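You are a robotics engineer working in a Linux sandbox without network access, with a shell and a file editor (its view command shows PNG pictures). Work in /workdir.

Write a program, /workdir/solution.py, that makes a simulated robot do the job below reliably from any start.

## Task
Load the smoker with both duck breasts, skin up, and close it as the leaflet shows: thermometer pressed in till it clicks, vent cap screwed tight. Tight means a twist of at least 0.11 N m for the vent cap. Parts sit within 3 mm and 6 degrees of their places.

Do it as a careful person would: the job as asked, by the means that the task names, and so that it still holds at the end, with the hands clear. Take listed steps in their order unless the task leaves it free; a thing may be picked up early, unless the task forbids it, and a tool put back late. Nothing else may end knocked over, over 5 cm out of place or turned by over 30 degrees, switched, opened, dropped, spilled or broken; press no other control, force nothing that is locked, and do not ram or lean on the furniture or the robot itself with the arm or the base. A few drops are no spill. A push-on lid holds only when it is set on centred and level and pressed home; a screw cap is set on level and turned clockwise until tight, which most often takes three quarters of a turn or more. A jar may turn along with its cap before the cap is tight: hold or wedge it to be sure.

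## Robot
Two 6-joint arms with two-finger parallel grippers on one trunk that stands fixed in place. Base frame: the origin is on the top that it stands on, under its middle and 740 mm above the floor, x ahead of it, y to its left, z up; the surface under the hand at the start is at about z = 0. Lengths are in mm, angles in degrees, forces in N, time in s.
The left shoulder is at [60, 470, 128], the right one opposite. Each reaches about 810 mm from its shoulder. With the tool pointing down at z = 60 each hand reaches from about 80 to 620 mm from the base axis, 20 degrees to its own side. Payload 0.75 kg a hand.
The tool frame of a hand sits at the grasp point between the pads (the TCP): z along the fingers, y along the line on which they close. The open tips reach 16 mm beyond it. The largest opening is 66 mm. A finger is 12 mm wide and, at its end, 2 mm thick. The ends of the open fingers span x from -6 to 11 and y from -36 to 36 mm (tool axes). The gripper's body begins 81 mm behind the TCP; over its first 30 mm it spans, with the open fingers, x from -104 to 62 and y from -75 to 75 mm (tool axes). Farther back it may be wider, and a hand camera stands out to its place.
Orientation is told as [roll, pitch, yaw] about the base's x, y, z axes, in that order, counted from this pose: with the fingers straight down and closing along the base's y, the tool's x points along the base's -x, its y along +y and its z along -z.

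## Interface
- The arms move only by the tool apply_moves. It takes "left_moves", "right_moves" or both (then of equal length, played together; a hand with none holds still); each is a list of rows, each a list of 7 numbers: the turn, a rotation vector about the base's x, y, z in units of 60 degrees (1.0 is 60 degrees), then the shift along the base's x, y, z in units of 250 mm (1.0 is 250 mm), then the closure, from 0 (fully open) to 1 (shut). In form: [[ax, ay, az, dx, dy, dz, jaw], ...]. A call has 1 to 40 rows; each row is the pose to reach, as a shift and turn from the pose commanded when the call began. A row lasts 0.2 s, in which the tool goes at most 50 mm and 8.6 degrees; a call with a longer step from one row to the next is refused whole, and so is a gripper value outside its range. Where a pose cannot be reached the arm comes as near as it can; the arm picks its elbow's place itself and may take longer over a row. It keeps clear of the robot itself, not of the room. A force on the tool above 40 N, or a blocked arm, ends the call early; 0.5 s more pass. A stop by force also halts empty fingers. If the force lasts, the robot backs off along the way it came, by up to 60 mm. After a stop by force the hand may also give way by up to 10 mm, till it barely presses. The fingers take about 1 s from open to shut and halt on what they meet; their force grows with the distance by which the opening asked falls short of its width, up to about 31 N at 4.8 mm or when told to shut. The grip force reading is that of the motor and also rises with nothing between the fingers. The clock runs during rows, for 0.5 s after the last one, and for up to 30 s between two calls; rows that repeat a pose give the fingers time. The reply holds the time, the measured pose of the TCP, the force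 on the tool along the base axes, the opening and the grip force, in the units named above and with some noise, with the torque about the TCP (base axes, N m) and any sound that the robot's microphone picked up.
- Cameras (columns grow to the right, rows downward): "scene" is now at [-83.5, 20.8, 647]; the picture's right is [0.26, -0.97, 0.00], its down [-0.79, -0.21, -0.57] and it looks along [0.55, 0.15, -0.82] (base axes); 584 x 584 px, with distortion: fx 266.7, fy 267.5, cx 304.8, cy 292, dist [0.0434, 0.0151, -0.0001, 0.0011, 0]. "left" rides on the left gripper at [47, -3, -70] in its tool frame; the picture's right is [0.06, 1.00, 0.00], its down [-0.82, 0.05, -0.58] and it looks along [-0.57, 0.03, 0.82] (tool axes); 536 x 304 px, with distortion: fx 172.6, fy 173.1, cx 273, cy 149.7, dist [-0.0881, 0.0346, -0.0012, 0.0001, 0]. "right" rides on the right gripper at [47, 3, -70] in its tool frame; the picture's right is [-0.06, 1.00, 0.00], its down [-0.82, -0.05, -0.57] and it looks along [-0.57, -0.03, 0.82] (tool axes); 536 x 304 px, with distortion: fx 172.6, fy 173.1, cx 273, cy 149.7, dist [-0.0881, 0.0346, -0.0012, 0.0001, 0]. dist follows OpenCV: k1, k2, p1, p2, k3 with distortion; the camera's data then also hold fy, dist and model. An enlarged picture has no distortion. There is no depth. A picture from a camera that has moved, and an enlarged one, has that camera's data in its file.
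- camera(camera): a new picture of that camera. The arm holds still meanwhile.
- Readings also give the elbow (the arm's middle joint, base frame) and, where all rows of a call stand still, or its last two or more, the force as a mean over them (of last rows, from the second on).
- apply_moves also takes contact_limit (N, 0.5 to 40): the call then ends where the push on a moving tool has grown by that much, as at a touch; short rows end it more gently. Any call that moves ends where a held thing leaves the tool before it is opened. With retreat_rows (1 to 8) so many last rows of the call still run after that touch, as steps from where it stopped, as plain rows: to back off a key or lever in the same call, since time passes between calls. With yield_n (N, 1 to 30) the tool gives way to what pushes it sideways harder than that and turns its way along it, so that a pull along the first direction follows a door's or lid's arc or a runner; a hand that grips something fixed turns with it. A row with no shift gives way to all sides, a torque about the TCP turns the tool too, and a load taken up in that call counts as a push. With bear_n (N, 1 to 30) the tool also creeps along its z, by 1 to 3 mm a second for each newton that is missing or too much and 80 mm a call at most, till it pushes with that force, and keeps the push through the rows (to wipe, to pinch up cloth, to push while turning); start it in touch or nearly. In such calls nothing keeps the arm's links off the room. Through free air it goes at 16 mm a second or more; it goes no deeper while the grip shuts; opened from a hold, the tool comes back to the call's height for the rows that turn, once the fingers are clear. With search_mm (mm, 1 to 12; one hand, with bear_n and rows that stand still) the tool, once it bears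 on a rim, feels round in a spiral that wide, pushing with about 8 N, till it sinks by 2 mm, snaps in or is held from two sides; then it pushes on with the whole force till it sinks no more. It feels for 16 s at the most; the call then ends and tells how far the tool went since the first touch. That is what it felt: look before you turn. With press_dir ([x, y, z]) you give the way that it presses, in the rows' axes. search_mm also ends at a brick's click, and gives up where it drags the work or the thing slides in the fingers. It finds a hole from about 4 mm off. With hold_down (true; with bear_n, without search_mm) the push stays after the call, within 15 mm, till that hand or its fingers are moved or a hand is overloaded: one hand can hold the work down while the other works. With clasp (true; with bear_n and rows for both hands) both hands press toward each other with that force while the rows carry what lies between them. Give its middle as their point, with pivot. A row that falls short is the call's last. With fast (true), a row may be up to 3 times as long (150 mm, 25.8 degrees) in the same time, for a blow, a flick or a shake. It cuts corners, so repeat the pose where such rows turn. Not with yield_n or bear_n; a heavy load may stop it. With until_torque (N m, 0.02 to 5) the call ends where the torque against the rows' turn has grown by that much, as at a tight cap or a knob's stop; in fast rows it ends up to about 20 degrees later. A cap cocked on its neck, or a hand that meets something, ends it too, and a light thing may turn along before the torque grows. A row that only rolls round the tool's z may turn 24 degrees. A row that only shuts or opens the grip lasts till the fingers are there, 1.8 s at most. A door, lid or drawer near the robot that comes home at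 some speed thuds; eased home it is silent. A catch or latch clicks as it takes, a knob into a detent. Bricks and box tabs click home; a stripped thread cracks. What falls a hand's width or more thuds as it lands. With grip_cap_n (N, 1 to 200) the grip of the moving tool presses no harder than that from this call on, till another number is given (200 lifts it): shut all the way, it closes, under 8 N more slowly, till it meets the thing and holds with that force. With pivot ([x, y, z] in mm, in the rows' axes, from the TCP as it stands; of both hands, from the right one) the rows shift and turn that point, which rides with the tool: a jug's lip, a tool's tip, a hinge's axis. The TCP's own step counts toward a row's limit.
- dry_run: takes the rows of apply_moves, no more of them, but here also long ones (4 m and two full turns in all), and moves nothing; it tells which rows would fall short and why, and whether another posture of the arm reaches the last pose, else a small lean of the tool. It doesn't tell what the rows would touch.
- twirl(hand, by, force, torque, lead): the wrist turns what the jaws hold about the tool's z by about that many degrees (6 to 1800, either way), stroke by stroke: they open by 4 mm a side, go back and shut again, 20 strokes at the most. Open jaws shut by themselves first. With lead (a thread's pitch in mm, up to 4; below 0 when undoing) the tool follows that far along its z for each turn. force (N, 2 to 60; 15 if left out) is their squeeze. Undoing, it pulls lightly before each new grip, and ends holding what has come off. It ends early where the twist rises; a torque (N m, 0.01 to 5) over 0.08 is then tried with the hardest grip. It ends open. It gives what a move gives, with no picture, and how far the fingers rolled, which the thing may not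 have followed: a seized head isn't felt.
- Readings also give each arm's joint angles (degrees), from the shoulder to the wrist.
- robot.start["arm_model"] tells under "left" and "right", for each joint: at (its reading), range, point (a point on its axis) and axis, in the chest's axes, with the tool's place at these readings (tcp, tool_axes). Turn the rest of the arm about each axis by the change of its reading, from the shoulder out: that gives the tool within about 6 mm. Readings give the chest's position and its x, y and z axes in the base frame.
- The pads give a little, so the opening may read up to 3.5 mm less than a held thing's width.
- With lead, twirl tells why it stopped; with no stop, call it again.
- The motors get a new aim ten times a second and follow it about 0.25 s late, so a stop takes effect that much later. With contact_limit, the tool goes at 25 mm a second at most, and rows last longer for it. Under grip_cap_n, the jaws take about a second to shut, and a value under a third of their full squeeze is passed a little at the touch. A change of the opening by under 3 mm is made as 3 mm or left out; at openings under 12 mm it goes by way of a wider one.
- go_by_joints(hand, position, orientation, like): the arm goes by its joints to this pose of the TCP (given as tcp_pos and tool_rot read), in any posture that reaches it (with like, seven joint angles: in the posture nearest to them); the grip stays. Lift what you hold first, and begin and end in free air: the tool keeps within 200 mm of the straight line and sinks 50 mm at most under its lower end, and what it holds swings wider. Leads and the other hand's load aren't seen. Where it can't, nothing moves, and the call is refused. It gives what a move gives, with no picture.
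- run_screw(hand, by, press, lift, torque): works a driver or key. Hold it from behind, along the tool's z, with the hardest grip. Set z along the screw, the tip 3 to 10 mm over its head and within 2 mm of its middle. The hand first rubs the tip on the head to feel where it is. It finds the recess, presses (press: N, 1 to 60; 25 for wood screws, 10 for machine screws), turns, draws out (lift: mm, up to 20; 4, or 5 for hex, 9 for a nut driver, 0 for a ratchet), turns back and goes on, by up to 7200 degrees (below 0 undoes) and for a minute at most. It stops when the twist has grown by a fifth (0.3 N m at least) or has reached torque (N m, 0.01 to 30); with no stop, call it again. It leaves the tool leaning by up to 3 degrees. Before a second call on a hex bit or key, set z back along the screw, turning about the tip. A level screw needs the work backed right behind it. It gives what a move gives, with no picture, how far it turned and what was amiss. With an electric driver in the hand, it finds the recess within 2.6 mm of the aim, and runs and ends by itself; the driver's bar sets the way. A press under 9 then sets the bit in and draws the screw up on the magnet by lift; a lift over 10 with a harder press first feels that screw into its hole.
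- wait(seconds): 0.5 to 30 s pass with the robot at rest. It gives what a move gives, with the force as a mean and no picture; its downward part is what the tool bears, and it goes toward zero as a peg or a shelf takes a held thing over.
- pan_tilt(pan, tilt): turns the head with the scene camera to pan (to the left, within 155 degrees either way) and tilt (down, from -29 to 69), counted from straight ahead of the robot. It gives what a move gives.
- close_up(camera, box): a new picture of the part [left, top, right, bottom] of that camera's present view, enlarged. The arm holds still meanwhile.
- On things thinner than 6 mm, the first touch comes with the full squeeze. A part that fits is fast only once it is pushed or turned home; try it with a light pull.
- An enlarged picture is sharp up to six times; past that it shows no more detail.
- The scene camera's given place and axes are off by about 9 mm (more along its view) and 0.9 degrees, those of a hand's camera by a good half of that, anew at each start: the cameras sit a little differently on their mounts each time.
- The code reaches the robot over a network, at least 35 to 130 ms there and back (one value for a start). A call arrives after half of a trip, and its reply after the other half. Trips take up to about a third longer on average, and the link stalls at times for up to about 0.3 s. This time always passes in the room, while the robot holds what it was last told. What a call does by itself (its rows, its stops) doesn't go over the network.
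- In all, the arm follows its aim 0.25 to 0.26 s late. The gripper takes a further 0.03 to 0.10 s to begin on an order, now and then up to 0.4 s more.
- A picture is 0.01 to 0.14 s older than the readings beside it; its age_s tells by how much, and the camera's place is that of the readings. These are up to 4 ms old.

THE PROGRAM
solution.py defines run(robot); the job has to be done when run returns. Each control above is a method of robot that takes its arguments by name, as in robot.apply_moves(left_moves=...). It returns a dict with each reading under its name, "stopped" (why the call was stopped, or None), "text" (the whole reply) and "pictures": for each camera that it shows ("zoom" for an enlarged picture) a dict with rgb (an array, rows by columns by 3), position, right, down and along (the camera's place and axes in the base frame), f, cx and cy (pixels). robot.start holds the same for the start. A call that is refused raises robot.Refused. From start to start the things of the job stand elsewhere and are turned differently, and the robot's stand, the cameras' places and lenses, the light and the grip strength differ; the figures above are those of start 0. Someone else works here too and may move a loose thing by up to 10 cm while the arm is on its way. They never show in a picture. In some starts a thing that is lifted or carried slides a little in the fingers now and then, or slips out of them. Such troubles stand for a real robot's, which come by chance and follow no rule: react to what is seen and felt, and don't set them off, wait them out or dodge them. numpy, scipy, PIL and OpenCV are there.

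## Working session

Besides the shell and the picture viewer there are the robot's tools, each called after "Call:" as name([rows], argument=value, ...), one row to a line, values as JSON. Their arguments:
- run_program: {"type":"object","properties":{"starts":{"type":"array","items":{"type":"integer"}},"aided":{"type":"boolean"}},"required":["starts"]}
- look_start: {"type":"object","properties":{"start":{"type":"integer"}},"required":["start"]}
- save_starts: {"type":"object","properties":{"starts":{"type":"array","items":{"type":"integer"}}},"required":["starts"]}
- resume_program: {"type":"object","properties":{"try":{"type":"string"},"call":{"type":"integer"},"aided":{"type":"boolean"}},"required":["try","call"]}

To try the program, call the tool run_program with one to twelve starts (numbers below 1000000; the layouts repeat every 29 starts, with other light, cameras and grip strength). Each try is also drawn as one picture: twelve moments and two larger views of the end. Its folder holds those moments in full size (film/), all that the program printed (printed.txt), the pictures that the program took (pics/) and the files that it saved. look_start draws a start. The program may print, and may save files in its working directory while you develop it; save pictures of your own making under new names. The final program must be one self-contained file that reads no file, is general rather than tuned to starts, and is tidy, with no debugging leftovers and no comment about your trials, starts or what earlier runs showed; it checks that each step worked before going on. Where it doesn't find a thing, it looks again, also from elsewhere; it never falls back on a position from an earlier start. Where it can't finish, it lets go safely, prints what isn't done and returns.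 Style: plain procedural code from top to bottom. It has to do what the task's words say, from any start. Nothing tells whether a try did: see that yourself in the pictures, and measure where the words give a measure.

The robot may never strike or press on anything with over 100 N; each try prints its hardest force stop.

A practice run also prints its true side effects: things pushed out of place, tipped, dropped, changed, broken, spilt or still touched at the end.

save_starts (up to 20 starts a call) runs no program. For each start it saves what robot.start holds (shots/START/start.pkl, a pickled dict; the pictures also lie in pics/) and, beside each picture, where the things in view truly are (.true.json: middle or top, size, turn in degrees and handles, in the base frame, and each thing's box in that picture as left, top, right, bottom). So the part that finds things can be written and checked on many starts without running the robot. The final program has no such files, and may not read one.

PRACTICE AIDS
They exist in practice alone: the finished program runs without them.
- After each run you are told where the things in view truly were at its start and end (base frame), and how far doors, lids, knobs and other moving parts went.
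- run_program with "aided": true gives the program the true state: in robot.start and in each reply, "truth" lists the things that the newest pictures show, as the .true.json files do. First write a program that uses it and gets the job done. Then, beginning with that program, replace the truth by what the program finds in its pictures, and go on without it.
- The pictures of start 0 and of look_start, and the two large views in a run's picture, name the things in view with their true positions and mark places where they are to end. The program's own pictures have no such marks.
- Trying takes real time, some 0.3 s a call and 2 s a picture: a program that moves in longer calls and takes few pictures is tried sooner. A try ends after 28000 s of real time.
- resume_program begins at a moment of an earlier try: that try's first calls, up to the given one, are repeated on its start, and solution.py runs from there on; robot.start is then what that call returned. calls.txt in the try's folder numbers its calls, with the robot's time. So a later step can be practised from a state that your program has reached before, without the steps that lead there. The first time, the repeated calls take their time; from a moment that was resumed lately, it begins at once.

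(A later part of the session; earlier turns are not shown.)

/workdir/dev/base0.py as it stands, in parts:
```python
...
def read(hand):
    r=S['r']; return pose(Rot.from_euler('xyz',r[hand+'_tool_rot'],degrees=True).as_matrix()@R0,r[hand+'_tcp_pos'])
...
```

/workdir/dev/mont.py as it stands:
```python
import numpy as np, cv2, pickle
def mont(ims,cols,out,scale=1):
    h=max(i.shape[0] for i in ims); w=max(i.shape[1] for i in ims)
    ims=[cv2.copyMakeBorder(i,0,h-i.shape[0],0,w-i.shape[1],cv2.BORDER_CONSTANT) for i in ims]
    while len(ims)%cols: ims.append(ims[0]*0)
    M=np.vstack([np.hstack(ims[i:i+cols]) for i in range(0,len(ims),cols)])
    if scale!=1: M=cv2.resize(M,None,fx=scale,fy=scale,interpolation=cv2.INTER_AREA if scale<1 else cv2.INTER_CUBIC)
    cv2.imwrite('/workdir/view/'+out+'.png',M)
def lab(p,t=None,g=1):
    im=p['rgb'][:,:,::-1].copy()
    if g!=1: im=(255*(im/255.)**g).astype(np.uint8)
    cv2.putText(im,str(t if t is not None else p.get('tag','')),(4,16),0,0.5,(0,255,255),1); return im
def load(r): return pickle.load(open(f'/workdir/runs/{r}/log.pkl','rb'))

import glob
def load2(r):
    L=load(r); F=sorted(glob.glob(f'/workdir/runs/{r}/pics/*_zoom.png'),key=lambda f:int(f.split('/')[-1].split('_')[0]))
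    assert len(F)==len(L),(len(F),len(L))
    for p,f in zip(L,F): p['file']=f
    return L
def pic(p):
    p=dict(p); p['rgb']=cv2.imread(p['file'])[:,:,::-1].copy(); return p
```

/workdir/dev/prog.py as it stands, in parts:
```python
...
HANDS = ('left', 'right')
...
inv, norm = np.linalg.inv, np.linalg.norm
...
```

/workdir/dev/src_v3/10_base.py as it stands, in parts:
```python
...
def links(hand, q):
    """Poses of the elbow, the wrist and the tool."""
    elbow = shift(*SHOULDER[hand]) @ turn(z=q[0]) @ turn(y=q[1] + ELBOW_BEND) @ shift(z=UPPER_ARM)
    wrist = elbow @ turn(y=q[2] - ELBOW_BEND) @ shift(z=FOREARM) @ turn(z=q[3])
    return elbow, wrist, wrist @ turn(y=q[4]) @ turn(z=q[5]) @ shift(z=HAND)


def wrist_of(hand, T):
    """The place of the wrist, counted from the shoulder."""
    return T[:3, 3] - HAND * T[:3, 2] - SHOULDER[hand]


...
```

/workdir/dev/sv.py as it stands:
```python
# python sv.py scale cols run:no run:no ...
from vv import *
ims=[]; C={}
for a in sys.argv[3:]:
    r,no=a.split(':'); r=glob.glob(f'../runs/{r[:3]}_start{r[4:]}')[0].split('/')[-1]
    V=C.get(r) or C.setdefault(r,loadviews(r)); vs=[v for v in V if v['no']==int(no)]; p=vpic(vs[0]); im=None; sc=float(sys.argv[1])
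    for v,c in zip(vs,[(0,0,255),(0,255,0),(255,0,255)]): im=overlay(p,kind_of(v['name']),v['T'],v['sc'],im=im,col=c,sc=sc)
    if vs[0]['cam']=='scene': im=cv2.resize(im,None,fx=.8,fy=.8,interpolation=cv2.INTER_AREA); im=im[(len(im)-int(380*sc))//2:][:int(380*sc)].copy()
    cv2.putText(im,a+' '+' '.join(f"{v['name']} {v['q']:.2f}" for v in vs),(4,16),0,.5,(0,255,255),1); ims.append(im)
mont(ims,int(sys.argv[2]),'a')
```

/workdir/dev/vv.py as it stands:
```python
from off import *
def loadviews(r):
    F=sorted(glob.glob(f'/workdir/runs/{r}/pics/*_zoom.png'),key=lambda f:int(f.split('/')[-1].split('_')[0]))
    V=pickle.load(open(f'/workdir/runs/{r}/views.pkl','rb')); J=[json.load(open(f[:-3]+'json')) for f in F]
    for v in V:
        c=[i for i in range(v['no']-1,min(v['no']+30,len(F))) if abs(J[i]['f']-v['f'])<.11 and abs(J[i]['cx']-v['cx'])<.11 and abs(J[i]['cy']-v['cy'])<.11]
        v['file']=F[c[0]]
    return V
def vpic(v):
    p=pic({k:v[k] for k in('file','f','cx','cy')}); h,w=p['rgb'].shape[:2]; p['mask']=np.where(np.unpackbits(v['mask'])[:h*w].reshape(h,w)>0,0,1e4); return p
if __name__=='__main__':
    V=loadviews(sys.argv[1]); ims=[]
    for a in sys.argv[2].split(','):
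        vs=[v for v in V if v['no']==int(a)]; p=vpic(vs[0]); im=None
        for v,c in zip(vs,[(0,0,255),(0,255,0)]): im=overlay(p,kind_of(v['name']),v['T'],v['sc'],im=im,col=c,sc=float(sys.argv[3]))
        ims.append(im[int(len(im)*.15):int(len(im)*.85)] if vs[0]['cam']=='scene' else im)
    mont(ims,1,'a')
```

```bash
cd /workdir/dev; grep -h "force on the tool" ../runs/02[456]_*/log.txt | wc -l; grep -c "force on the tool" ../runs/02[456]_*/log.txt | grep -v ':0'; cat mock.py | head -80; cat t_plan.py
```

```text
38
../runs/024_start176/log.txt:1
../runs/025_start203/log.txt:13
../runs/025_start209/log.txt:1
../runs/025_start212/log.txt:5
../runs/025_start218/log.txt:3
../runs/026_start232/log.txt:15
# kinematic stand-in for the robot: catches exceptions and planning failures. python mock.py MODULE layout...
import sys,os,importlib
os.makedirs('/tmp/mock_start99',exist_ok=True); os.chdir('/tmp/mock_start99'); sys.path.insert(0,'/workdir/dev')
from off import *
from scipy.spatial.transform import Rotation as Ro
class Mock:
    class Refused(Exception): pass
    def __init__(s,k):
        s.start=pickle.load(open(f'/workdir/shots/{k}/start.pkl','rb')); s.truth=json.load(open(f'/workdir/shots/{k}/pics/000_scene.true.json'))['things']
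        s.T={h:read_pose(s.start,h) for h in HANDS}; s.jaw={h:0 for h in HANDS}; s.t=0; s.n=0
    def reply(s):
        r=dict(t=s.t,stopped=None,text='heard: click',truth=s.truth); s.n+=1
        for h in HANDS:
            q=joints(h,s.T[h]); d=state['drive'][h]
            T=links(h,q-lag(h,q,d['sense']))[2] if 'sense' in d else s.T[h]
            w=66*(1-s.jaw[h]); tip=carry(where(h),np.array([2,0,12.]))
            for n in state['poses']:
                k=kind_of(n)
                if k in GRIPS and (holder(n)==h or distance(SOLIDS[k],carry(inv(where(n)),tip[None]))[0]<(22 if k=='cup' else 10 if k=='rack' else 2)): w=max(w,grip_of(n,inv(where(n))@where(h))[0]-1)
            if s.jaw[h]==1 and 'thermometer' in state['fitted'] and 'cap' not in state['poses'].keys()&state['fitted'] and not load_of(h) and w<50: w=w
            r.update({h+'_joint angles':[0]*7,h+'_tcp_pos':T[:3,3].tolist(),h+'_tool_rot':Ro.from_matrix((T@DOWN)[:3,:3]).as_euler('xyz',degrees=True).tolist(),h+'_width':w,h+'_gripper_force':0,h+'_wrist_force':[0,0,0],h+'_moment':[0,0,.35*(q[5]>60)]})
        return r
    def apply_moves(s,**k):
        for h in HANDS:
            rows=k.get(h+'_moves')
            if not rows: continue
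            assert len(rows)<=40; T0=s.T[h]
            for r in rows:
                T=turn(*np.array(r[:3])*60)@shift(*-T0[:3,3])@T0; T[:3,3]=T0[:3,3]+np.array(r[3:6])*250
                d,a=apart(T,s.T[h]); assert d<50.01 and a<8.61,(d,a); assert 0<=r[6]<=1
                q=joints(h,T)
                if apart(links(h,q)[2],T)[0]>1 or abs(q[5])>179 or q[4]>129 or q[1]>73: print('  OUT OF REACH',h,q,T[:3,3])
                s.T[h]=T; s.jaw[h]=r[6]; s.t+=.2
        s.t+=.6; return s.reply()
    def go_by_joints(s,hand,position,orientation,like): s.T[hand]=read_pose({'h_tcp_pos':position,'h_tool_rot':orientation},'h'); return s.reply()
    def wait(s,seconds): s.t+=seconds; return s.reply()
    def close_up(s,camera,box):
        r=s.reply(); p=dict(s.start['pictures'][camera])
        if camera!='scene':
            C=read_pose(r,camera)@state['mount'][camera]; p.update(position=C[:3,3],right=C[:3,0],down=C[:3,1],along=C[:3,2])
        r['pictures']={'zoom':p}; return r
P.measure=lambda *a,**k: True
P.measure_fingers=lambda *a,**k: True
POSE={}
def det(n,pics,cam,covered,level=4.5,middle=(0,0),radius=2000):
    if n in state['poses']: return .7,where(n)
    return (.7,POSE[n]) if n in POSE else (0,None)
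P.detect=det
_sp=P.set_part
def sp(n,T,*a): POSE[n]=T; _sp(n,T,*a)
P.set_part=sp
M=importlib.import_module(sys.argv[1])
import harness
_ss=P.screw_stroke
def ss(h):
    r=_ss(h)
    if r: state['poses']['cap']=state['poses']['cap']@shift(z=-3.5)
    return r
P.screw_stroke=ss
P.measure=lambda *a,**k: True
for k in sys.argv[2:]:
    R=Mock(int(k)); t=time.time(); harness.LOG.seek(0); harness.LOG.truncate(); POSE.clear()
    for n,x in truths(R.truth).items():
        POSE[n]=truepose(x) if not 30<x['tilt']<170 else shift(*x['centre'])@turn(z=x['yaw'])@turn(x=x['tilt'])@shift(z=-25)
    POSE.setdefault('cup',shift(470,380,9)); POSE.setdefault('puck',shift(381,404,9))
    M.run(R); L=open('log.txt').read(); P_=[l.split('] ')[1].split() for l in L.split('\n') if '] ' in l]
    out=[]
    for w in P_:
        if w and w[0]=='PLAN': last=w
        if w and w[0]=='TAKE': out.append(f"{w[1][:3]}:{last[2][0]}{last[5] if len(last)>5 else ''}")
        if w and w[0] in('SET_DOWN','HAND_OVER'): out.append('>'+','.join(x[:-2] for x in last[6:8]))
        if w and ('False' in w or 'None' in w or 'none' in w) and w[0] not in('SCREW_STROKE',) and not w[0].startswith('see'): out.append('['+' '.join(w[:3])+']')
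    print('==',k,f'{R.t:.0f}s {R.n}c cpu {time.time()-t:.0f}',' '.join(out)[:420],flush=True)
    if 'Traceback' in L: print(L[L.index('Traceback'):][-900:])
from off import *
def setup(L,parts,fitted):
    st=pickle.load(open(f'/workdir/shots/{L}/start.pkl','rb')); begin(types.SimpleNamespace(start=st))
    tr=truths(json.load(open(f'/workdir/shots/{L}/pics/000_scene.true.json'))['things'])
    state['seen']=np.ones(GRID.shape[:2],bool); state['bare']=(GRID[...,0]<220)
    for n,t in tr.items():
        if n not in fitted: set_part(n,parts.get(n,truepose(t)),np.ones(6))
    for n,T in fitted.items(): set_part(n,where('pan')@T,np.ones(6),'pan'); state['fitted'].add(n)
def why(name):
    src=where(name); wide,narrow=(gripper_cloud(w) for w in grip_of(name,np.eye(4)@DOWN)[2:])
    for h in HANDS:
        for g,e in grasps(kind_of(name)):
            T=src@g; s=max(strain(h,p) for p in (T,shift(z=hover_height(name,src))@T,T@shift(z=-45)))
            if s==np.inf: continue
            c=clearance(h,wide,[T@shift(z=-z) for z in (0,20,45)]+[shift(z=30)@T],[name],[(BULK[kind_of(name)],src)])
            o=[]
            for t,_ in seat_targets(name):
                s2=max(strain(h,shift(z=z)@t@g) for z in (0,hover_height(name,t)))
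                o.append('  -- ' if s2==np.inf else '%5.1f'%clearance(h,narrow,[shift(z=z)@t@g for z in (0,15,30,50)],[name]))
            print(h,'lean %3.0f'%np.degrees(np.arcsin(g[0,2])),'y%+.0f'%g[1,1],'strain %.1f clear %.1f'%(s,c),*o)
if __name__=='__main__':
    F=dict(cup=shift(z=4),puck=shift(z=9),tray=shift(z=30.4),rack=shift(z=33.8))
    setup(3,dict(pan=shift(420,302)@turn(z=9),duck1=shift(275,182,1)@turn(z=16),duck2=shift(309,-28,9)@turn(z=9)),F); why('duck1'); print(plan('duck1'))
    setup(4,dict(pan=shift(333,65)@turn(z=25),duck2=shift(138,-1,2.5)@turn(z=61)@turn(x=4)),dict(F,duck1=shift(-50,0,62))); why('duck2'); print(plan('duck2'))
```

```bash
cd /workdir/dev; cat > t14.py <<'E'
from off import *
import glob,re
for d in sorted(glob.glob('/workdir/runs/02[456]_*')):
    L=open(d+'/log.txt').read().split('\n'); 
    S=[(int(re.match(r'\[(\d+)',l).group(1)),'left' if 'left hand' in l else 'right',i) for i,l in enumerate(L) if 'force on the tool' in l]
    if not S: continue
    D=pickle.load(open(d+'/drv.pkl','rb')); last=-99
    for t,h,i in S:
        if t-last>25:
            k=min(range(len(D)),key=lambda j:abs(D[j][h][4]-t)); c,q,F,M,tt=D[k][h]; q0=D[k-1][h][1]
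            pl=[l for l in L[:i] if 'PLAN' in l or 'TAKE ' in l or 'PUT' in l][-1]
            print(d[-8:],t,h,'span %.0f'%norm(wrist_of(h,links(h,q)[2])),'q',np.round(q),'before',np.round(q0[1:3]),pl[:50])
        last=t
# largest spans at which arms retracted without a stop
out=[]
for d in sorted(glob.glob('/workdir/runs/02[56]_*')):
    D=pickle.load(open(d+'/drv.pkl','rb'))
    for h in HANDS:
        sp=[norm(wrist_of(h,links(h,x[h][1])[2])) for x in D]
        for a,b,x in zip(sp,sp[1:],D):
            if a>560 and b<a-25: out.append((a,x[h][1][1]))
out=np.array(out); print(len(out),np.histogram(out[:,0],[560,565,570,575,580,585,590,595,606])[0])
E
python t14.py
```

```text
start176 1134 right span 588 q [60. 46. 39. -4. 72. -2.] before [46. 38.] [1121] PLAN lid right seat lean 24 0.0 0.0 87.2 0
start203 466 left span 591 q [-55.  52.  37.  -3.  64.   7.] before [53. 45.] [463] PLAN lid left seat lean 32 0.0 0.0 87.5 180
start209 754 left span 593 q [-54.  53.  35.  -5.  68.   5.] before [53. 35.] [750] PUT lid False cpu 219
start212 575 left span 578 q [-54.  48.  46.  -6.  58.   5.] before [48. 50.] [573] PLAN lid left seat lean 32 0.0 0.0 87.5 0
start218 528 left span 590 q [-56.  51.  38.  -1.  72.   3.] before [51. 42.] [526] PLAN lid left seat lean 24 0.0 0.0 87.5 180
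start232 754 left span 584 q [-55.  53.  42.  -3.  54.   6.] before [54. 42.] [753] PLAN lid left seat lean 32 0.0 0.0 87.5 0
151 [16 25 26 23 13 11 12 25]
```

```bash
cd /workdir/dev; awk -F'[][]' '$2>=455 && $2<=600' ../runs/026_start226/log.txt | grep -v '  jaw' | cut -c1-130 | head -100
```

```text
[456]   see#254 l pan FAIL q0.51 n36 m0.8 d 0.9 0.8 -0.1 0.1 -0.0 0.0
[456]   see#254 l pan ok q0.54 n36 m0.5 d 0.7 1.4 -0.1 0.1 0.1 -0.8
[456]   see#254 l duck2 ok q0.62 n56 m0.3 d 0.0 -0.1 -0.1 -0.3 -0.0 0.1
[456]   see#255 s pan ok q0.67 n138 m1.0 d -0.4 -1.0 0.0 -0.0 -0.1 0.8
[456]   see#255 s duck2 ok q0.67 n54 m1.1 d 0.7 0.4 0.3 0.1 0.2 0.2
[456]   off duck2 0.2 2.3 0.5 xy 49.8 0.1 F (-2.4, np.float64(0.05))
[456] PUT duck2 True cpu 44
[461]   see#256 l pan ok q0.63 n51 m1.2 d -0.6 0.2 1.2 -0.0 0.1 -0.0
[461]   see#256 l duck2 ok q0.61 n66 m0.8 d 0.6 1.1 0.3 -0.7 0.2 0.4
[466]   see#257 s pan ok q0.71 n174 m0.7 d -0.2 -0.1 -0.1 -0.0 -0.0 0.0
[466]   see#257 s duck2 ok q0.71 n93 m1.2 d 0.2 -0.4 -0.1 0.4 -2.1 -0.2
[466]   off duck2 0.8 0.2 2.0 xy 50.6 0.6 F 
[466]   see#258 s pan ok q0.70 n174 m0.5 d -0.1 -0.0 -0.1 -0.0 -0.0 0.0
[466]   see#258 s duck2 ok q0.61 n93 m0.7 d -0.1 -0.1 0.1 -0.0 -0.2 0.3
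[466]   off duck2 0.5 0.1 1.0 xy 50.2 0.5 F 
[466]   off duck2 0.5 0.1 1.0 xy 50.2 0.5 F 
[466] IN_PLACE duck2 True cpu 44
[466] SEATED duck2 left True cpu 44
[466] TRUE duck1 50.6 1.8 62.0 yaw -1 tilt 0 | believed 50.2 0.5 62.1 tilt 0
[466] TRUE duck2 -48.3 0.9 62.0 yaw -1 tilt 0 | believed 50.2 0.5 62.1 tilt 0
[466] INSTALL duck2 True cpu 44
[466]   see#260 s pan ok q0.71 n174 m0.4 d -0.1 -0.0 -0.1 -0.0 -0.0 0.0
[466]   see#260 s rack ok q0.69 n152 m0.3 d -0.3 0.2 0.0 -0.0 -0.0 0.0
[466]   off rack 0.5 -0.1 0.4 xy -0.0 0.5 F 
[466]   see#261 s pan ok q0.70 n174 m0.3 d -0.0 -0.0 -0.1 -0.0 -0.0 0.0
[466]   see#261 s rack ok q0.69 n152 m0.3 d 0.1 -0.0 0.0 0.0 -0.1 0.0
[466]   off rack 0.5 -0.0 0.3 xy -0.0 0.5 F 
[466]   off rack 0.5 -0.0 0.3 xy -0.0 0.5 F 
[466] IN_PLACE rack True cpu 44
[466]   see#262 s pan ok q0.70 n174 m0.3 d -0.0 -0.0 -0.1 -0.0 -0.0 0.0
[466]   see#262 s duck1 ok q0.64 n93 m0.5 d 0.1 -0.3 -0.0 -0.0 0.1 0.2
[466]   off duck1 2.0 0.0 0.3 xy -48.7 1.5 F 
[466]   see#263 s pan ok q0.70 n174 m0.3 d -0.0 -0.0 -0.1 -0.0 -0.0 0.0
[466]   see#263 s duck1 ok q0.60 n93 m0.8 d 0.2 0.9 0.1 0.0 0.1 0.2
[466]   off duck1 1.3 0.1 0.3 xy -48.9 0.6 F 
[466]   off duck1 1.3 0.1 0.3 xy -48.9 0.6 F 
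[466] IN_PLACE duck1 True cpu 45
[466]   see#272 s lid ok q0.77 n225 m0.1 d 0.0 0.0 0.1 0.0 0.0 -0.0
[466] LOCATE lid True cpu 45
[466] PLAN lid right seat lean 16 0.0 0.0 87.5 0
[476]   see#273 r lid ok q0.56 n118 m2.7 d -6.1 -1.0 -0.5 -0.4 -0.2 -0.2
[477]   see#274 r lid ok q0.62 n108 m1.4 d -1.4 -0.3 -0.6 -0.0 -0.4 -0.2
[479]   see#275 r lid ok q0.52 n94 m0.9 d -1.2 -0.1 -0.4 0.0 0.0 0.1
[479] CLOSE_IN lid right True cpu 46
[482]   see#276 r lid ok q0.56 n61 m0.4 d 0.0 -0.2 -0.2 0.6 -0.3 0.1
[482] TAKE lid right True cpu 46
[482] PLAN lid right seat lean 15 0.0 0.0 87.5 0
[488]   see#277 r pan none q0.00 n0 m0.0 d 0.0 0.0 0.0 0.0 0.0 0.0
[488]   see#277 r lid ok q0.59 n60 m0.9 d -0.4 -0.3 -0.5 -0.3 0.3 -0.1
[488]   see#278 s pan ok q0.52 n52 m0.6 d -0.0 0.0 -0.0 -0.0 -0.1 0.0
[488]   see#278 s lid ok q0.83 n124 m2.4 d -0.0 3.0 2.7 0.2 -0.8 -0.2
[489]   see#279 r pan none q0.00 n0 m0.0 d 0.0 0.0 0.0 0.0 0.0 0.0
[489]   see#279 r lid ok q0.61 n60 m0.5 d -0.1 -0.3 -0.0 0.1 -0.0 -0.1
[489]   see#280 s pan ok q0.50 n52 m0.5 d -0.0 -0.0 -0.0 0.0 -0.1 -0.0
[489]   see#280 s lid ok q0.85 n132 m1.3 d -0.5 -0.2 -0.8 -0.4 -0.1 0.1
[489]   off lid 0.6 18.4 0.2 xy 0.1 -0.6 F (0.6, np.float64(0.12))
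[492]   see#281 r pan none q0.00 n0 m0.0 d 0.0 0.0 0.0 0.0 0.0 0.0
[492]   see#281 r lid ok q0.63 n60 m0.2 d 0.1 -0.0 0.0 0.1 -0.1 -0.0
[492]   see#282 s pan ok q0.52 n51 m0.5 d 0.0 -0.0 -0.0 0.0 -0.1 -0.0
[492]   see#282 s lid ok q0.87 n124 m1.3 d 1.2 0.5 1.2 -0.0 -0.2 -0.0
[492]   off lid 1.5 12.8 0.6 xy 1.1 1.0 F (-4.4, np.float64(0.11))
[498]   see#283 r pan none q0.00 n0 m0.0 d 0.0 0.0 0.0 0.0 0.0 0.0
[498]   see#283 r lid ok q0.62 n60 m0.2 d -0.0 -0.1 -0.0 0.0 0.0 -0.0
[498]   see#284 s pan FAIL q0.49 n52 m0.5 d -0.0 -0.0 -0.0 0.0 -0.1 -0.0
[498]   see#284 s pan FAIL q0.49 n52 m0.4 d -0.4 -0.0 -0.0 -0.0 -0.1 0.2
[498]   see#284 s lid ok q0.88 n125 m1.0 d 0.1 1.1 0.8 0.1 -0.2 0.1
[498] PUT lid False cpu 47
[506]   see#285 r lid ok q0.74 n60 m0.6 d 0.0 0.5 -0.2 0.7 -0.0 0.1
[506]   see#294 s pan ok q0.70 n174 m0.3 d -0.1 -0.1 -0.1 -0.0 -0.0 -0.0
[506] LOCATE_PAN True cpu 47
[506]   see#295 s cap ok q0.94 n64 m0.2 d 0.0 -0.0 -0.1 -0.0 0.0 -0.0
[506]   see#296 s thermometer ok q0.50 n103 m0.3 d -0.1 -0.1 -0.2 -0.0 0.1 0.0
[506] TAKE_STOCK lid True cpu 48
[506] RECOVER lid True cpu 48
[506] TRUE lid -150.5 -429.9 166.5 yaw 1 tilt 1 | believed -153.7 -431.5 167.3 tilt 2
[506] PLAN lid right seat lean 15 0.0 0.0 87.5 0
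[513]   see#298 r pan none q0.00 n0 m0.0 d 0.0 0.0 0.0 0.0 0.0 0.0
[513]   see#298 r lid ok q0.61 n59 m0.6 d -0.3 -0.3 0.1 -0.4 0.3 0.0
[513]   see#299 s pan FAIL q0.49 n52 m0.5 d -0.0 -0.0 -0.0 0.0 -0.1 -0.0
[513]   see#299 s pan FAIL q0.48 n54 m0.5 d -0.1 -1.5 -0.0 0.0 -0.1 0.2
[513]   see#299 s lid ok q0.85 n126 m1.6 d 0.0 1.4 1.2 0.0 -0.6 -0.1
[513] PUT lid False cpu 48
[520]   see#300 r lid ok q0.73 n60 m0.3 d 0.2 0.3 -0.0 0.5 -0.2 0.1
[520]   see#309 s pan ok q0.70 n174 m0.3 d 0.0 -0.0 -0.1 -0.0 -0.0 0.0
[520] LOCATE_PAN True cpu 48
[520]   see#310 s cap ok q0.93 n64 m0.2 d 0.1 -0.1 -0.2 0.0 -0.0 -0.0
[520]   see#311 s thermometer ok q0.49 n103 m0.2 d -0.0 -0.0 -0.1 -0.0 0.1 -0.0
[520] TAKE_STOCK lid True cpu 49
[520] RECOVER lid True cpu 49
[520] TRUE lid -151.4 -428.7 166.5 yaw 0 tilt 1 | believed -154.7 -430.9 168.4 tilt 0
[520] PLAN lid right table lean 15 110.0 -150.0 9.0 30
[526]   see#313 r lid FAIL q0.21 n59 m0.7 d -0.0 -0.1 -0.4 -0.4 0.3 0.0
[526]   see#313 r lid FAIL q0.35 n59 m2.2 d -4.9 -3.7 2.2 -1.1 3.9 -4.7
[526]   see#314 s lid FAIL q0.13 n130 m1.6 d -3.2 -4.3 -0.8 2.1 -1.4 -2.3
[526]   see#314 s lid ok q0.68 n125 m4.0 d -0.5 -3.1 -2.6 5.9 -3.1 -14.8
[528]   see#315 r lid FAIL q0.36 n86 m1.2 d 1.3 1.0 1.2 -0.9 -0.1 0.1
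[528]   see#315 r lid ok q0.66 n86 m3.3 d 1.2 -2.8 2.1 -6.5 -0.4 -1.2
[528]   see#316 s lid ok q0.80 n133 m2.2 d 1.8 -0.3 1.6 -0.0 -0.3 0.6
[533] SET_DOWN lid True cpu 50
[536]   detect lid right #317 0.61 109.0 -147.5 6.0 yaw 30 tilt 1
```

```bash
cd /workdir/dev; python sv.py 0.8 2 026_226:314 026_226:284 026_226:316 026_226:313; awk -F'[][]' '$2>=405 && $2<=425' ../runs/026_start226/log.txt | grep -v '  jaw' | cut -c1-130 | head -24
```

```text
[407]   see#224 l pan FAIL q0.42 n35 m0.1 d -0.0 0.0 0.0 -0.0 0.0 0.0
[407]   see#224 l pan FAIL q0.46 n34 m0.5 d 1.2 0.4 -0.0 0.0 0.0 -0.9
[407]   see#224 l duck2 ok q0.59 n54 m0.2 d 0.0 -0.0 -0.2 -0.2 0.0 -0.0
[407]   see#225 s pan ok q0.69 n138 m0.7 d 1.7 -0.0 0.0 -0.0 -0.1 0.0
[407]   see#225 s duck2 ok q0.72 n55 m0.6 d 0.8 0.5 0.2 0.2 -0.1 0.0
[407]   off duck2 1.6 2.3 0.3 xy 48.6 0.8 F (-1.3, np.float64(0.06))
[413]   see#226 l pan FAIL q0.46 n33 m0.3 d 0.2 -0.1 0.3 -0.0 -0.0 -0.0
[413]   see#226 l pan FAIL q0.49 n34 m1.0 d 1.1 4.0 -0.6 0.1 0.1 -0.8
[413]   see#226 l duck2 ok q0.60 n54 m0.3 d -0.0 0.0 -0.1 -0.2 0.0 0.1
[413]   see#227 s pan ok q0.70 n142 m0.7 d -3.3 0.0 -0.0 -0.0 -0.0 -0.0
[413]   see#227 s duck2 ok q0.72 n55 m0.6 d 0.7 0.6 0.1 0.2 -0.1 0.0
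[413]   off duck2 4.0 0.7 0.3 xy 53.8 1.4 F (-1.7, np.float64(0.06))
[413] PUT duck2 False cpu 41
[420]   see#228 l duck2 ok q0.71 n56 m0.3 d 0.0 0.2 -0.7 -1.0 0.0 -0.0
[420]   see#237 s pan ok q0.67 n174 m0.4 d -0.1 -0.0 -0.1 -0.0 0.0 -0.0
[420] LOCATE_PAN True cpu 41
[420]   see#238 s lid ok q0.76 n225 m0.2 d 0.0 0.1 0.1 0.0 -0.0 0.0
[420]   see#239 s cap ok q0.94 n64 m0.2 d 0.1 -0.0 -0.3 0.1 0.1 -0.0
[420]   see#240 s thermometer ok q0.48 n103 m0.4 d 0.2 -0.2 -0.5 -0.1 0.0 -0.0
[420] TAKE_STOCK duck2 True cpu 41
[420] RECOVER duck2 True cpu 41
[420] TRUE duck1 -50.0 389.0 170.0 yaw -1 tilt 3 | believed -47.6 387.8 170.8 tilt 1
[420] TRUE duck2 -48.3 0.9 62.0 yaw -1 tilt 0 | believed -47.6 387.8 170.8 tilt 1
[420] PLAN duck2 left seat lean 14 50.0 0.0 62.0 0
```

View /workdir/view/a.png

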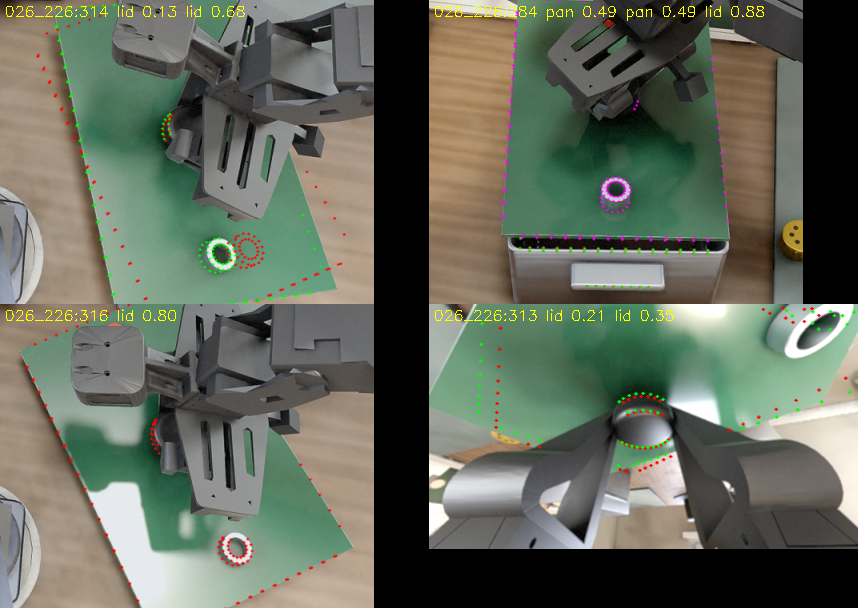

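```bash
cd /workdir/dev; awk -F'[][]' '$2>=195 && $2<=256' ../runs/026_start227/log.txt | grep -v '  jaw' | cut -c1-130 | grep -v 'see#.* \(cap\|duck\|lid\|thermo\|rack\)' | head -70; awk -F'[][]' '$2>=500 && $2<=600' ../runs/026_start227/log.txt | grep 'TRUE\|PLAN\|IN_PL\|off'| head -20
```

```text
[201]   see#106 l pan none q0.16 n8 m0.9 d 0.5 -0.4 1.1 -0.1 -0.2 -0.0
[201]   see#106 l tray ok q0.61 n76 m1.4 d -0.2 -0.1 -0.0 -0.5 0.2 0.0
[201]   see#107 s pan ok q0.68 n118 m0.7 d -0.1 0.1 -0.0 0.0 -0.0 0.0
[201]   see#107 s tray ok q0.73 n96 m0.3 d -0.2 -0.1 -0.0 -0.1 0.0 0.1
[201]   off tray 1.5 -0.8 0.3 xy -0.9 1.1 F (-3.3, np.float64(0.11))
[208]   see#108 l pan none q0.00 n0 m0.0 d 0.0 0.0 0.0 0.0 0.0 0.0
[208]   see#108 l tray ok q0.59 n76 m1.2 d -0.1 -0.1 0.0 -0.5 0.1 0.1
[208]   see#109 s pan ok q0.68 n121 m0.6 d -0.1 0.1 -0.0 0.0 -0.0 0.0
[208]   see#109 s tray ok q0.74 n96 m0.3 d -0.2 -0.1 -0.3 -0.1 -0.0 -0.0
[208]   off tray 0.6 0.8 0.8 xy 0.4 -0.4 F (-5.6, np.float64(0.11))
[208] PUT tray True cpu 26
[213]   see#110 l pan ok q0.72 n72 m1.0 d -0.6 -1.2 0.5 -0.2 0.0 -0.1
[213]   see#110 l tray ok q0.73 n160 m1.1 d 1.4 -1.7 -0.5 -0.5 -0.6 0.2
[219]   see#111 s pan ok q0.64 n176 m0.5 d 0.0 0.1 0.1 0.0 -0.0 -0.0
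[219]   see#111 s tray ok q0.68 n199 m1.7 d 0.2 0.4 0.9 0.4 -0.1 -0.2
[219]   off tray 2.5 0.2 0.6 xy 1.8 -1.6 F 
[219]   see#112 s pan ok q0.64 n176 m0.4 d -0.0 0.1 0.1 0.0 0.0 -0.0
[219]   see#112 s tray ok q0.67 n199 m1.1 d 0.8 0.9 -0.3 -0.1 -0.0 -0.1
[219]   off tray 2.9 -0.0 0.4 xy 2.8 -0.7 F 
[219] IN_PLACE tray False cpu 27
[219]   off tray 2.9 -0.0 0.4 xy 2.8 -0.7 F 
[219] SEATED tray left False cpu 27
[219] TRUE tray 2.4 -1.5 30.5 yaw 180 tilt 0 | believed 2.8 -0.7 30.4 tilt 1
[219]   see#122 s pan ok q0.63 n176 m0.5 d 0.0 0.1 0.1 0.0 0.0 -0.0
[219] LOCATE_PAN True cpu 27
[219]   detect tray scene #114 0.60 291.6 -315.6 9.9 yaw 91 tilt 2
[219]   see#129 s tray ok q0.53 n174 m0.6 d 0.8 1.6 2.4 0.3 -0.0 -0.1
[219] TAKE_STOCK tray True cpu 29
[219] RECOVER tray True cpu 29
[219] TRUE tray 2.4 -1.5 30.5 yaw 180 tilt 0 | believed 15.1 -307.4 12.3 tilt 2
[219]   off tray 307.8 -18.1 76.3 xy 15.1 -307.4 F 
[219]   see#131 s tray ok q0.51 n188 m0.3 d 0.2 0.4 0.6 0.1 -0.0 0.0
[219] LOCATE tray True cpu 30
[219] PLAN tray none
[219]   see#140 s pan ok q0.44 n296 m0.4 d -0.0 -0.0 -0.0 -0.0 0.0 -0.0
[219] LOCATE_PAN True cpu 50
[219]   detect tray scene #132 0.60 292.7 -315.8 8.3 yaw 91 tilt 2
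[219]   see#147 s tray ok q0.56 n165 m0.3 d 0.4 1.0 1.3 0.1 -0.0 -0.0
[219] TAKE_STOCK tray True cpu 52
[219] RECOVER tray True cpu 52
[219] TRUE tray 2.4 -1.5 30.5 yaw 180 tilt 0 | believed 16.8 -307.6 9.7 tilt 2
[219]   off tray 308.1 -20.7 76.1 xy 16.8 -307.6 F 
[253]   detect tray right #149 0.53 295.0 -319.8 2.5 yaw 89 tilt 3
[253]   detect tray right #150 0.55 295.5 -318.9 2.2 yaw 89 tilt 4
[253]   see#151 r tray ok q0.55 n142 m1.0 d -1.5 -0.8 -1.6 -1.3 -1.5 0.4
[253] INSPECT tray True cpu 55
[253] LOCATE tray True cpu 55
[253] PLAN tray none
[523] TRUE tray 2.4 -1.5 30.5 yaw 180 tilt 0 | believed 15.1 -307.4 12.3 tilt 2
[523]   off tray 307.8 -18.1 76.3 xy 15.1 -307.4 F 
[531] PLAN tray none
[557] TRUE tray 2.4 -1.5 30.5 yaw 180 tilt 0 | believed 5.5 -0.2 26.7 tilt 1
[557]   off tray 5.5 -3.7 0.8 xy 5.5 -0.2 F 
[557]   off tray 5.4 -3.7 0.8 xy 5.4 -0.2 F 
[557]   off tray 3.8 -1.0 0.4 xy 3.7 -0.5 F 
[557] IN_PLACE tray False cpu 281
[579] PLAN tray right seat lean 8 0.0 0.0 30.4 0
[590] PLAN tray right seat lean 8 0.0 0.0 30.4 0
[594]   off tray 0.4 72.5 0.7 xy -0.4 0.0 F (-1.0, np.float64(0.08))
```

```bash
cd /workdir/dev; awk -F'[][]' '$2>=235 && $2<=250 || $2>=335 && $2<=352 || $2>=470 && $2<=497' ../runs/026_start223/log.txt | grep -v '  jaw' | cut -c1-130 | grep -v 'see#.* \(cap\|lid\|thermo\)' | head -90
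```

```text
[236]   see#154 l pan none q0.00 n0 m0.0 d 0.0 0.0 0.0 0.0 0.0 0.0
[236]   see#154 l rack ok q0.62 n83 m0.6 d 0.1 -0.1 0.3 -0.4 -0.1 0.0
[236]   see#155 s pan ok q0.71 n137 m0.2 d -0.0 -0.0 0.0 0.0 -0.0 -0.0
[236]   see#155 s rack ok q0.58 n137 m1.6 d 0.5 1.7 -0.3 -0.0 0.0 0.0
[236]   off rack 2.0 4.8 0.5 xy 0.3 2.0 F (2.3, np.float64(0.08))
[237]   see#156 l pan none q0.00 n0 m0.0 d 0.0 0.0 0.0 0.0 0.0 0.0
[237]   see#156 l rack ok q0.62 n82 m0.3 d 0.0 0.2 0.1 0.0 -0.0 0.1
[237]   see#157 s pan ok q0.70 n137 m0.2 d -0.0 0.0 -0.0 0.0 0.0 -0.0
[237]   see#157 s rack ok q0.60 n136 m2.2 d 0.2 1.9 -0.1 0.2 0.1 0.3
[237]   off rack 1.6 4.3 0.3 xy 0.2 1.6 F (-3.4, np.float64(0.08))
[242]   see#158 l pan none q0.00 n0 m0.0 d 0.0 0.0 0.0 0.0 0.0 0.0
[242]   see#158 l rack ok q0.62 n82 m0.3 d 0.0 -0.1 0.1 -0.2 -0.1 -0.0
[242]   see#159 s pan ok q0.71 n139 m0.2 d -0.0 0.0 0.0 0.0 0.0 -0.0
[242]   see#159 s rack ok q0.70 n145 m2.7 d 1.0 3.5 -0.8 0.3 0.0 -0.0
[242]   off rack 3.8 4.6 0.1 xy 1.5 3.5 F (-4.2, np.float64(0.08))
[248]   see#160 l pan none q0.00 n0 m0.0 d 0.0 0.0 0.0 0.0 0.0 0.0
[248]   see#160 l rack ok q0.60 n83 m0.3 d -0.0 -0.2 0.0 -0.2 -0.1 0.1
[248]   see#161 s pan ok q0.69 n138 m0.3 d -0.0 0.0 -0.0 -0.0 -0.0 0.0
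[248]   see#161 s rack ok q0.70 n145 m1.6 d 1.0 1.8 -0.5 0.1 -0.0 -0.1
[248]   off rack 4.2 4.1 0.5 xy 0.4 4.2 F (-1.8, np.float64(0.08))
[248] PUT rack False cpu 35
[336]   see#219 r pan ok q0.72 n23 m0.3 d -0.3 -0.0 -0.3 -0.0 0.1 0.0
[336]   see#219 r duck1 ok q0.60 n50 m0.7 d -0.2 -0.1 0.2 -0.2 0.0 0.1
[336]   see#220 s pan ok q0.71 n119 m0.4 d 0.0 -0.0 0.0 0.0 0.0 -0.0
[336]   see#220 s duck1 ok q0.65 n52 m0.8 d 0.6 -0.0 -0.4 -0.0 -0.1 0.1
[336]   off duck1 1.0 2.6 0.5 xy -49.7 1.0 F (-1.9, np.float64(0.08))
[339]   see#221 r pan ok q0.73 n23 m0.3 d -0.2 -0.1 -0.4 -0.0 0.0 0.0
[339]   see#221 r duck1 ok q0.58 n50 m0.6 d -0.2 -0.0 0.1 -0.2 0.0 0.1
[339]   see#222 s pan ok q0.71 n122 m0.4 d 0.0 0.0 0.0 0.0 0.0 0.0
[339]   see#222 s duck1 ok q0.67 n49 m0.3 d -0.1 0.3 0.1 0.1 -0.1 -0.0
[339]   off duck1 0.4 2.7 0.5 xy -49.7 0.2 F (-1.9, np.float64(0.07))
[339] PUT duck1 True cpu 41
[344]   see#223 r pan FAIL q0.43 n52 m1.2 d 1.3 0.3 2.2 0.1 -0.3 -0.0
[344]   see#223 r pan FAIL q0.48 n62 m1.6 d -0.3 4.2 2.7 0.3 -0.4 -0.8
[344]   see#223 r duck1 ok q0.61 n65 m1.8 d -2.3 0.1 4.5 -0.9 0.1 1.0
[350]   see#224 s pan ok q0.70 n176 m0.8 d -0.9 0.1 0.0 0.0 -0.0 -0.8
[350]   see#224 s duck1 ok q0.70 n94 m1.2 d -1.1 -0.7 0.7 0.4 0.8 0.2
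[350]   off duck1 2.2 3.2 1.5 xy -47.9 0.5 F 
[350]   see#225 s pan ok q0.69 n176 m0.3 d -0.0 -0.0 0.0 0.0 -0.0 -0.0
[350]   see#225 s duck1 ok q0.70 n94 m0.6 d -0.3 -0.1 0.0 -0.0 0.1 0.3
[350]   off duck1 3.8 0.6 1.6 xy -46.2 0.1 F 
[350] IN_PLACE duck1 False cpu 42
[350]   off duck1 3.8 0.6 1.6 xy -46.2 0.1 F 
[350] SEATED duck1 right False cpu 42
[350] TRUE duck1 -45.6 -0.0 62.0 yaw 180 tilt 0 | believed -46.2 0.1 62.6 tilt 0
[350]   see#235 s pan ok q0.69 n176 m0.3 d -0.0 -0.0 0.0 0.0 -0.0 -0.0
[350] LOCATE_PAN True cpu 42
[350]   see#237 s duck2 ok q0.68 n96 m0.3 d 0.4 0.4 0.7 0.1 -0.1 -0.1
[350]   detect duck1 scene #227 0.35 511.8 -695.7 4.3 yaw 90 tilt 2
[350]   hunt duck1 scene #227 0.64 317.0 53.8 41.2 yaw 22 tilt 9
[350]   detect duck1 scene #227 0.71 301.9 53.1 61.6 yaw 29 tilt 2
[350]   see#240 s duck1 ok q0.71 n95 m0.2 d 0.9 -0.3 -1.4 -0.3 -1.0 -0.3
[350] TAKE_STOCK duck1 True cpu 58
[350] RECOVER duck1 True cpu 58
[350] TRUE duck1 -45.6 -0.0 62.0 yaw 180 tilt 0 | believed -44.4 0.0 60.3 tilt 2
[350] TRUE duck2 -221.5 -310.3 9.0 yaw -119 tilt 0 | believed -44.4 0.0 60.3 tilt 2
[350]   off duck1 5.6 -1.7 3.2 xy -44.4 0.0 F 
[350]   see#242 s pan ok q0.70 n176 m0.3 d -0.0 0.0 0.0 0.0 -0.0 0.0
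[350]   see#242 s duck1 ok q0.74 n95 m0.1 d 0.1 -0.0 -0.1 -0.0 -0.0 -0.0
[350]   off duck1 5.7 -1.8 3.2 xy -44.3 -0.0 F 
[350]   see#243 s pan ok q0.69 n176 m0.2 d -0.0 -0.0 0.0 0.0 -0.0 -0.0
[350]   see#243 s duck1 ok q0.72 n94 m0.4 d 0.0 -0.1 0.0 0.0 -0.1 -0.1
[350]   off duck1 4.3 -0.0 1.9 xy -45.7 0.1 F 
[350] IN_PLACE duck1 False cpu 58
[471]   see#297 l pan ok q0.60 n33 m0.9 d -1.2 0.5 -1.1 0.2 0.1 -0.1
[471]   see#297 l duck2 FAIL q0.19 n43 m0.9 d -0.4 0.1 -0.0 -0.0 -0.0 -0.3
[471]   see#297 l duck2 ok q0.57 n45 m1.0 d 0.2 1.5 1.5 7.4 -0.4 -0.3
[471]   see#298 s pan ok q0.69 n138 m0.3 d 0.0 -0.0 -0.0 0.0 0.0 0.0
[471]   see#298 s duck2 FAIL q0.33 n53 m1.0 d -0.4 -0.1 -0.4 -0.2 -0.5 -0.0
[471]   see#298 s duck2 ok q0.59 n58 m1.3 d -0.2 -0.4 -3.9 1.2 -0.9 -1.4
[471]   off duck2 2.1 10.6 7.9 xy 52.0 -0.6 F (21.0, np.float64(0.06))
[477]   see#299 l pan FAIL q0.53 n32 m0.4 d -0.4 0.3 -0.4 0.1 0.0 -0.1
[477]   see#299 l pan ok q0.63 n30 m0.5 d -0.4 0.7 -0.5 0.1 0.1 -0.9
[477]   see#299 l duck2 FAIL q0.48 n44 m1.3 d -0.4 0.6 0.5 2.0 -0.2 2.2
[477]   see#299 l duck2 ok q0.58 n43 m1.1 d 0.5 0.5 3.6 5.5 -0.3 0.1
[477]   see#300 s pan ok q0.72 n145 m1.0 d 0.1 -0.4 -0.0 -0.0 0.1 0.9
[477]   see#300 s duck2 ok q0.58 n58 m2.6 d -1.5 -1.8 -0.5 1.3 -1.8 -0.8
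[477]   off duck2 3.0 12.6 6.6 xy 50.6 -3.0 F (17.9, np.float64(0.06))
[484]   see#301 l pan ok q0.58 n30 m0.3 d -0.5 0.0 -0.2 0.0 -0.0 -0.1
[484]   see#301 l duck2 FAIL q0.31 n43 m0.6 d -0.0 0.1 -0.3 0.3 -0.0 -0.1
[484]   see#301 l duck2 ok q0.57 n41 m1.0 d 0.5 0.3 0.1 4.2 -0.3 -0.7
[484]   see#302 s pan ok q0.70 n147 m0.9 d 0.3 -0.0 0.0 -0.0 0.1 0.0
[484]   see#302 s duck2 FAIL q0.45 n58 m1.7 d -0.8 -2.2 -0.2 1.1 -0.9 -0.5
[484]   see#302 s duck2 ok q0.65 n57 m1.3 d -0.2 -5.3 -1.4 -1.8 -0.4 -1.2
[484]   off duck2 5.6 11.5 2.8 xy 51.7 -5.3 F (25.3, np.float64(0.06))
[489]   see#303 l pan ok q0.59 n27 m0.3 d -0.2 -0.1 -0.0 -0.0 -0.1 -0.1
[489]   see#303 l duck2 FAIL q0.26 n47 m0.5 d -0.2 0.3 0.2 0.9 0.0 0.5
[489]   see#303 l duck2 ok q0.58 n43 m1.1 d 0.5 2.5 0.9 4.6 -0.1 0.0
[489]   see#304 s pan ok q0.69 n146 m0.8 d 0.1 0.0 0.0 -0.0 0.1 0.0
[489]   see#304 s duck2 FAIL q0.47 n57 m1.0 d -0.6 -0.5 -0.2 -0.2 -0.3 -0.2
```

```bash
cd /workdir/dev; grep -n 'TRUE rack\|IN_PLACE rack\|off rack\|TRUE duck1' ../runs/026_start223/log.txt | cut -c1-120 | sed -n 8,40p;  awk -F'[][]' '$2>=250 && $2<=262 || $2>=339 && $2<=345' ../runs/026_start223/log.txt | grep -v 'see#.* \(cap\|lid\|thermo\)' | cut -c1-130 | head -40; python sv.py 0.8 2 026_223:221 026_223:222 026_223:223 026_223:224
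```

```text
293:[262]   off rack 1.2 68.6 0.2 xy -0.7 1.0 F (-5.6, np.float64(0.07))
298:[268]   off rack 1.0 4.6 0.3 xy 0.9 0.4 F (-1.5, np.float64(0.07))
303:[272]   off rack 0.1 4.1 0.5 xy 0.1 0.0 F (2.0, np.float64(0.07))
308:[273]   off rack 0.4 0.8 0.6 xy -0.3 -0.3 F (-1.6, np.float64(0.08))
316:[284]   off rack 0.6 -0.4 0.7 xy -0.5 -0.3 F 
319:[284]   off rack 0.8 -0.2 0.6 xy -0.2 -0.8 F 
320:[284]   off rack 0.8 -0.2 0.6 xy -0.2 -0.8 F 
321:[284] IN_PLACE rack True cpu 38
323:[284] TRUE rack -1.3 -0.5 34.0 yaw 179 tilt 0 | believed -0.2 -0.8 33.6 tilt 0
402:[350] TRUE duck1 -45.6 -0.0 62.0 yaw 180 tilt 0 | believed -46.2 0.1 62.6 tilt 0
415:[350] TRUE duck1 -45.6 -0.0 62.0 yaw 180 tilt 0 | believed -44.4 0.0 60.3 tilt 2
492:[404] TRUE duck1 -49.7 0.9 62.0 yaw 177 tilt 0 | believed -50.1 0.3 62.0 tilt 0
496:[404]   off rack 1.7 -0.2 0.5 xy 1.6 -0.6 F 
499:[404]   off rack 1.7 -0.2 0.5 xy 1.6 -0.6 F 
500:[404]   off rack 1.7 -0.2 0.5 xy 1.6 -0.6 F 
501:[404] IN_PLACE rack True cpu 61
589:[496] TRUE duck1 -50.5 -0.9 62.0 yaw 176 tilt 0 | believed 67.7 344.2 189.6 tilt 4
602:[512] TRUE duck1 -50.5 -0.9 62.0 yaw 176 tilt 0 | believed 69.3 345.3 187.5 tilt 4
615:[529] TRUE duck1 -50.5 -0.9 62.0 yaw 176 tilt 0 | believed 69.7 344.4 188.2 tilt 4
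628:[545] TRUE duck1 -50.5 -0.9 62.0 yaw 176 tilt 0 | believed 68.5 345.0 191.4 tilt 4
641:[561] TRUE duck1 -50.5 -0.9 62.0 yaw 176 tilt 0 | believed 68.3 343.9 188.9 tilt 4
654:[577] TRUE duck1 -50.5 -0.9 62.0 yaw 176 tilt 0 | believed 68.5 344.1 189.3 tilt 5
667:[593] TRUE duck1 -50.5 -0.9 62.0 yaw 176 tilt 0 | believed 68.9 344.1 189.1 tilt 5
679:[611] TRUE duck1 -50.5 -0.9 62.0 yaw 176 tilt 0 | believed 73.1 342.9 180.4 tilt 1
716:[633] TRUE duck1 -48.7 -1.8 62.0 yaw 176 tilt 0 | believed 52.4 -0.4 62.6 tilt 0
721:[633]   off rack 3.3 -0.2 1.4 xy 0.5 -3.3 F 
724:[633]   off rack 3.5 -0.2 1.5 xy 0.4 -3.5 F 
725:[633] IN_PLACE rack False cpu 154
794:[716]   off rack 0.7 70.2 0.9 xy -0.7 -0.3 F (1.2, np.float64(0.05))
799:[721]   off rack 1.0 6.6 0.6 xy -0.1 -1.0 F (-2.5, np.float64(0.05))
804:[725]   off rack 1.0 5.1 1.2 xy 0.2 -1.0 F (2.4, np.float64(0.04))
809:[726]   off rack 1.0 5.3 0.4 xy -0.2 -0.9 F (-3.8, np.float64(0.04))
814:[732]   off rack 1.0 4.4 0.9 xy -0.4 -0.9 F (-1.9, np.float64(0.03))
[254]   see#162 l rack ok q0.69 n82 m0.5 d 0.1 1.2 -0.0 0.0 -0.0 0.4
[254]   see#171 s pan ok q0.68 n176 m0.2 d -0.0 -0.0 0.0 0.0 -0.0 0.0
[254] LOCATE_PAN True cpu 35
[254]   see#173 s duck1 ok q0.68 n96 m0.2 d 0.3 0.3 0.5 0.1 -0.1 -0.1
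[254]   see#174 s duck2 ok q0.69 n96 m0.3 d 0.4 0.5 0.8 0.1 -0.2 -0.1
[254] TAKE_STOCK rack True cpu 36
[254] RECOVER rack True cpu 36
[254] TRUE rack 79.7 350.5 151.0 yaw 180 tilt 1 | believed 73.5 350.0 152.6 tilt 0
[254] PLAN rack left seat lean 1 0.0 0.0 33.8 0
[259]   see#178 l pan ok q0.77 n46 m0.5 d -0.7 0.7 -0.8 0.2 0.1 -0.0
[259]   see#178 l rack ok q0.62 n84 m1.3 d 0.1 -1.0 0.5 -0.5 -0.3 0.0
[259]   see#179 s pan ok q0.76 n134 m0.4 d -0.1 0.0 -0.1 -0.0 0.0 0.0
[259]   see#179 s rack ok q0.58 n163 m2.1 d 0.4 2.6 0.7 -0.4 0.2 -0.2
[262]   see#180 l pan ok q0.72 n46 m0.3 d 0.1 0.0 -0.2 0.0 -0.0 0.0
[262]   see#180 l rack ok q0.63 n81 m0.4 d -0.1 -0.2 -0.2 -0.0 -0.1 0.1
[262]   see#181 s pan ok q0.75 n136 m0.3 d -0.0 0.0 -0.1 -0.0 0.0 0.0
[262]   see#181 s rack ok q0.60 n165 m1.1 d 0.0 1.2 0.1 0.1 0.1 -0.1
[262]   off rack 1.2 68.6 0.2 xy -0.7 1.0 F (-5.6, np.float64(0.07))
[339]   see#221 r pan ok q0.73 n23 m0.3 d -0.2 -0.1 -0.4 -0.0 0.0 0.0
[339]   see#221 r duck1 ok q0.58 n50 m0.6 d -0.2 -0.0 0.1 -0.2 0.0 0.1
[339]   see#222 s pan ok q0.71 n122 m0.4 d 0.0 0.0 0.0 0.0 0.0 0.0
[339]   see#222 s duck1 ok q0.67 n49 m0.3 d -0.1 0.3 0.1 0.1 -0.1 -0.0
[339]   off duck1 0.4 2.7 0.5 xy -49.7 0.2 F (-1.9, np.float64(0.07))
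[339] PUT duck1 True cpu 41
[340]   jaw r 61 -> 61.0 F0.2 moved 0.2 0.2 0.1
[344]   jaw r 66 -> 65.9 F0.1 moved 0.2 0.3 1.5
[344]   see#223 r pan FAIL q0.43 n52 m1.2 d 1.3 0.3 2.2 0.1 -0.3 -0.0
[344]   see#223 r pan FAIL q0.48 n62 m1.6 d -0.3 4.2 2.7 0.3 -0.4 -0.8
[344]   see#223 r duck1 ok q0.61 n65 m1.8 d -2.3 0.1 4.5 -0.9 0.1 1.0
```

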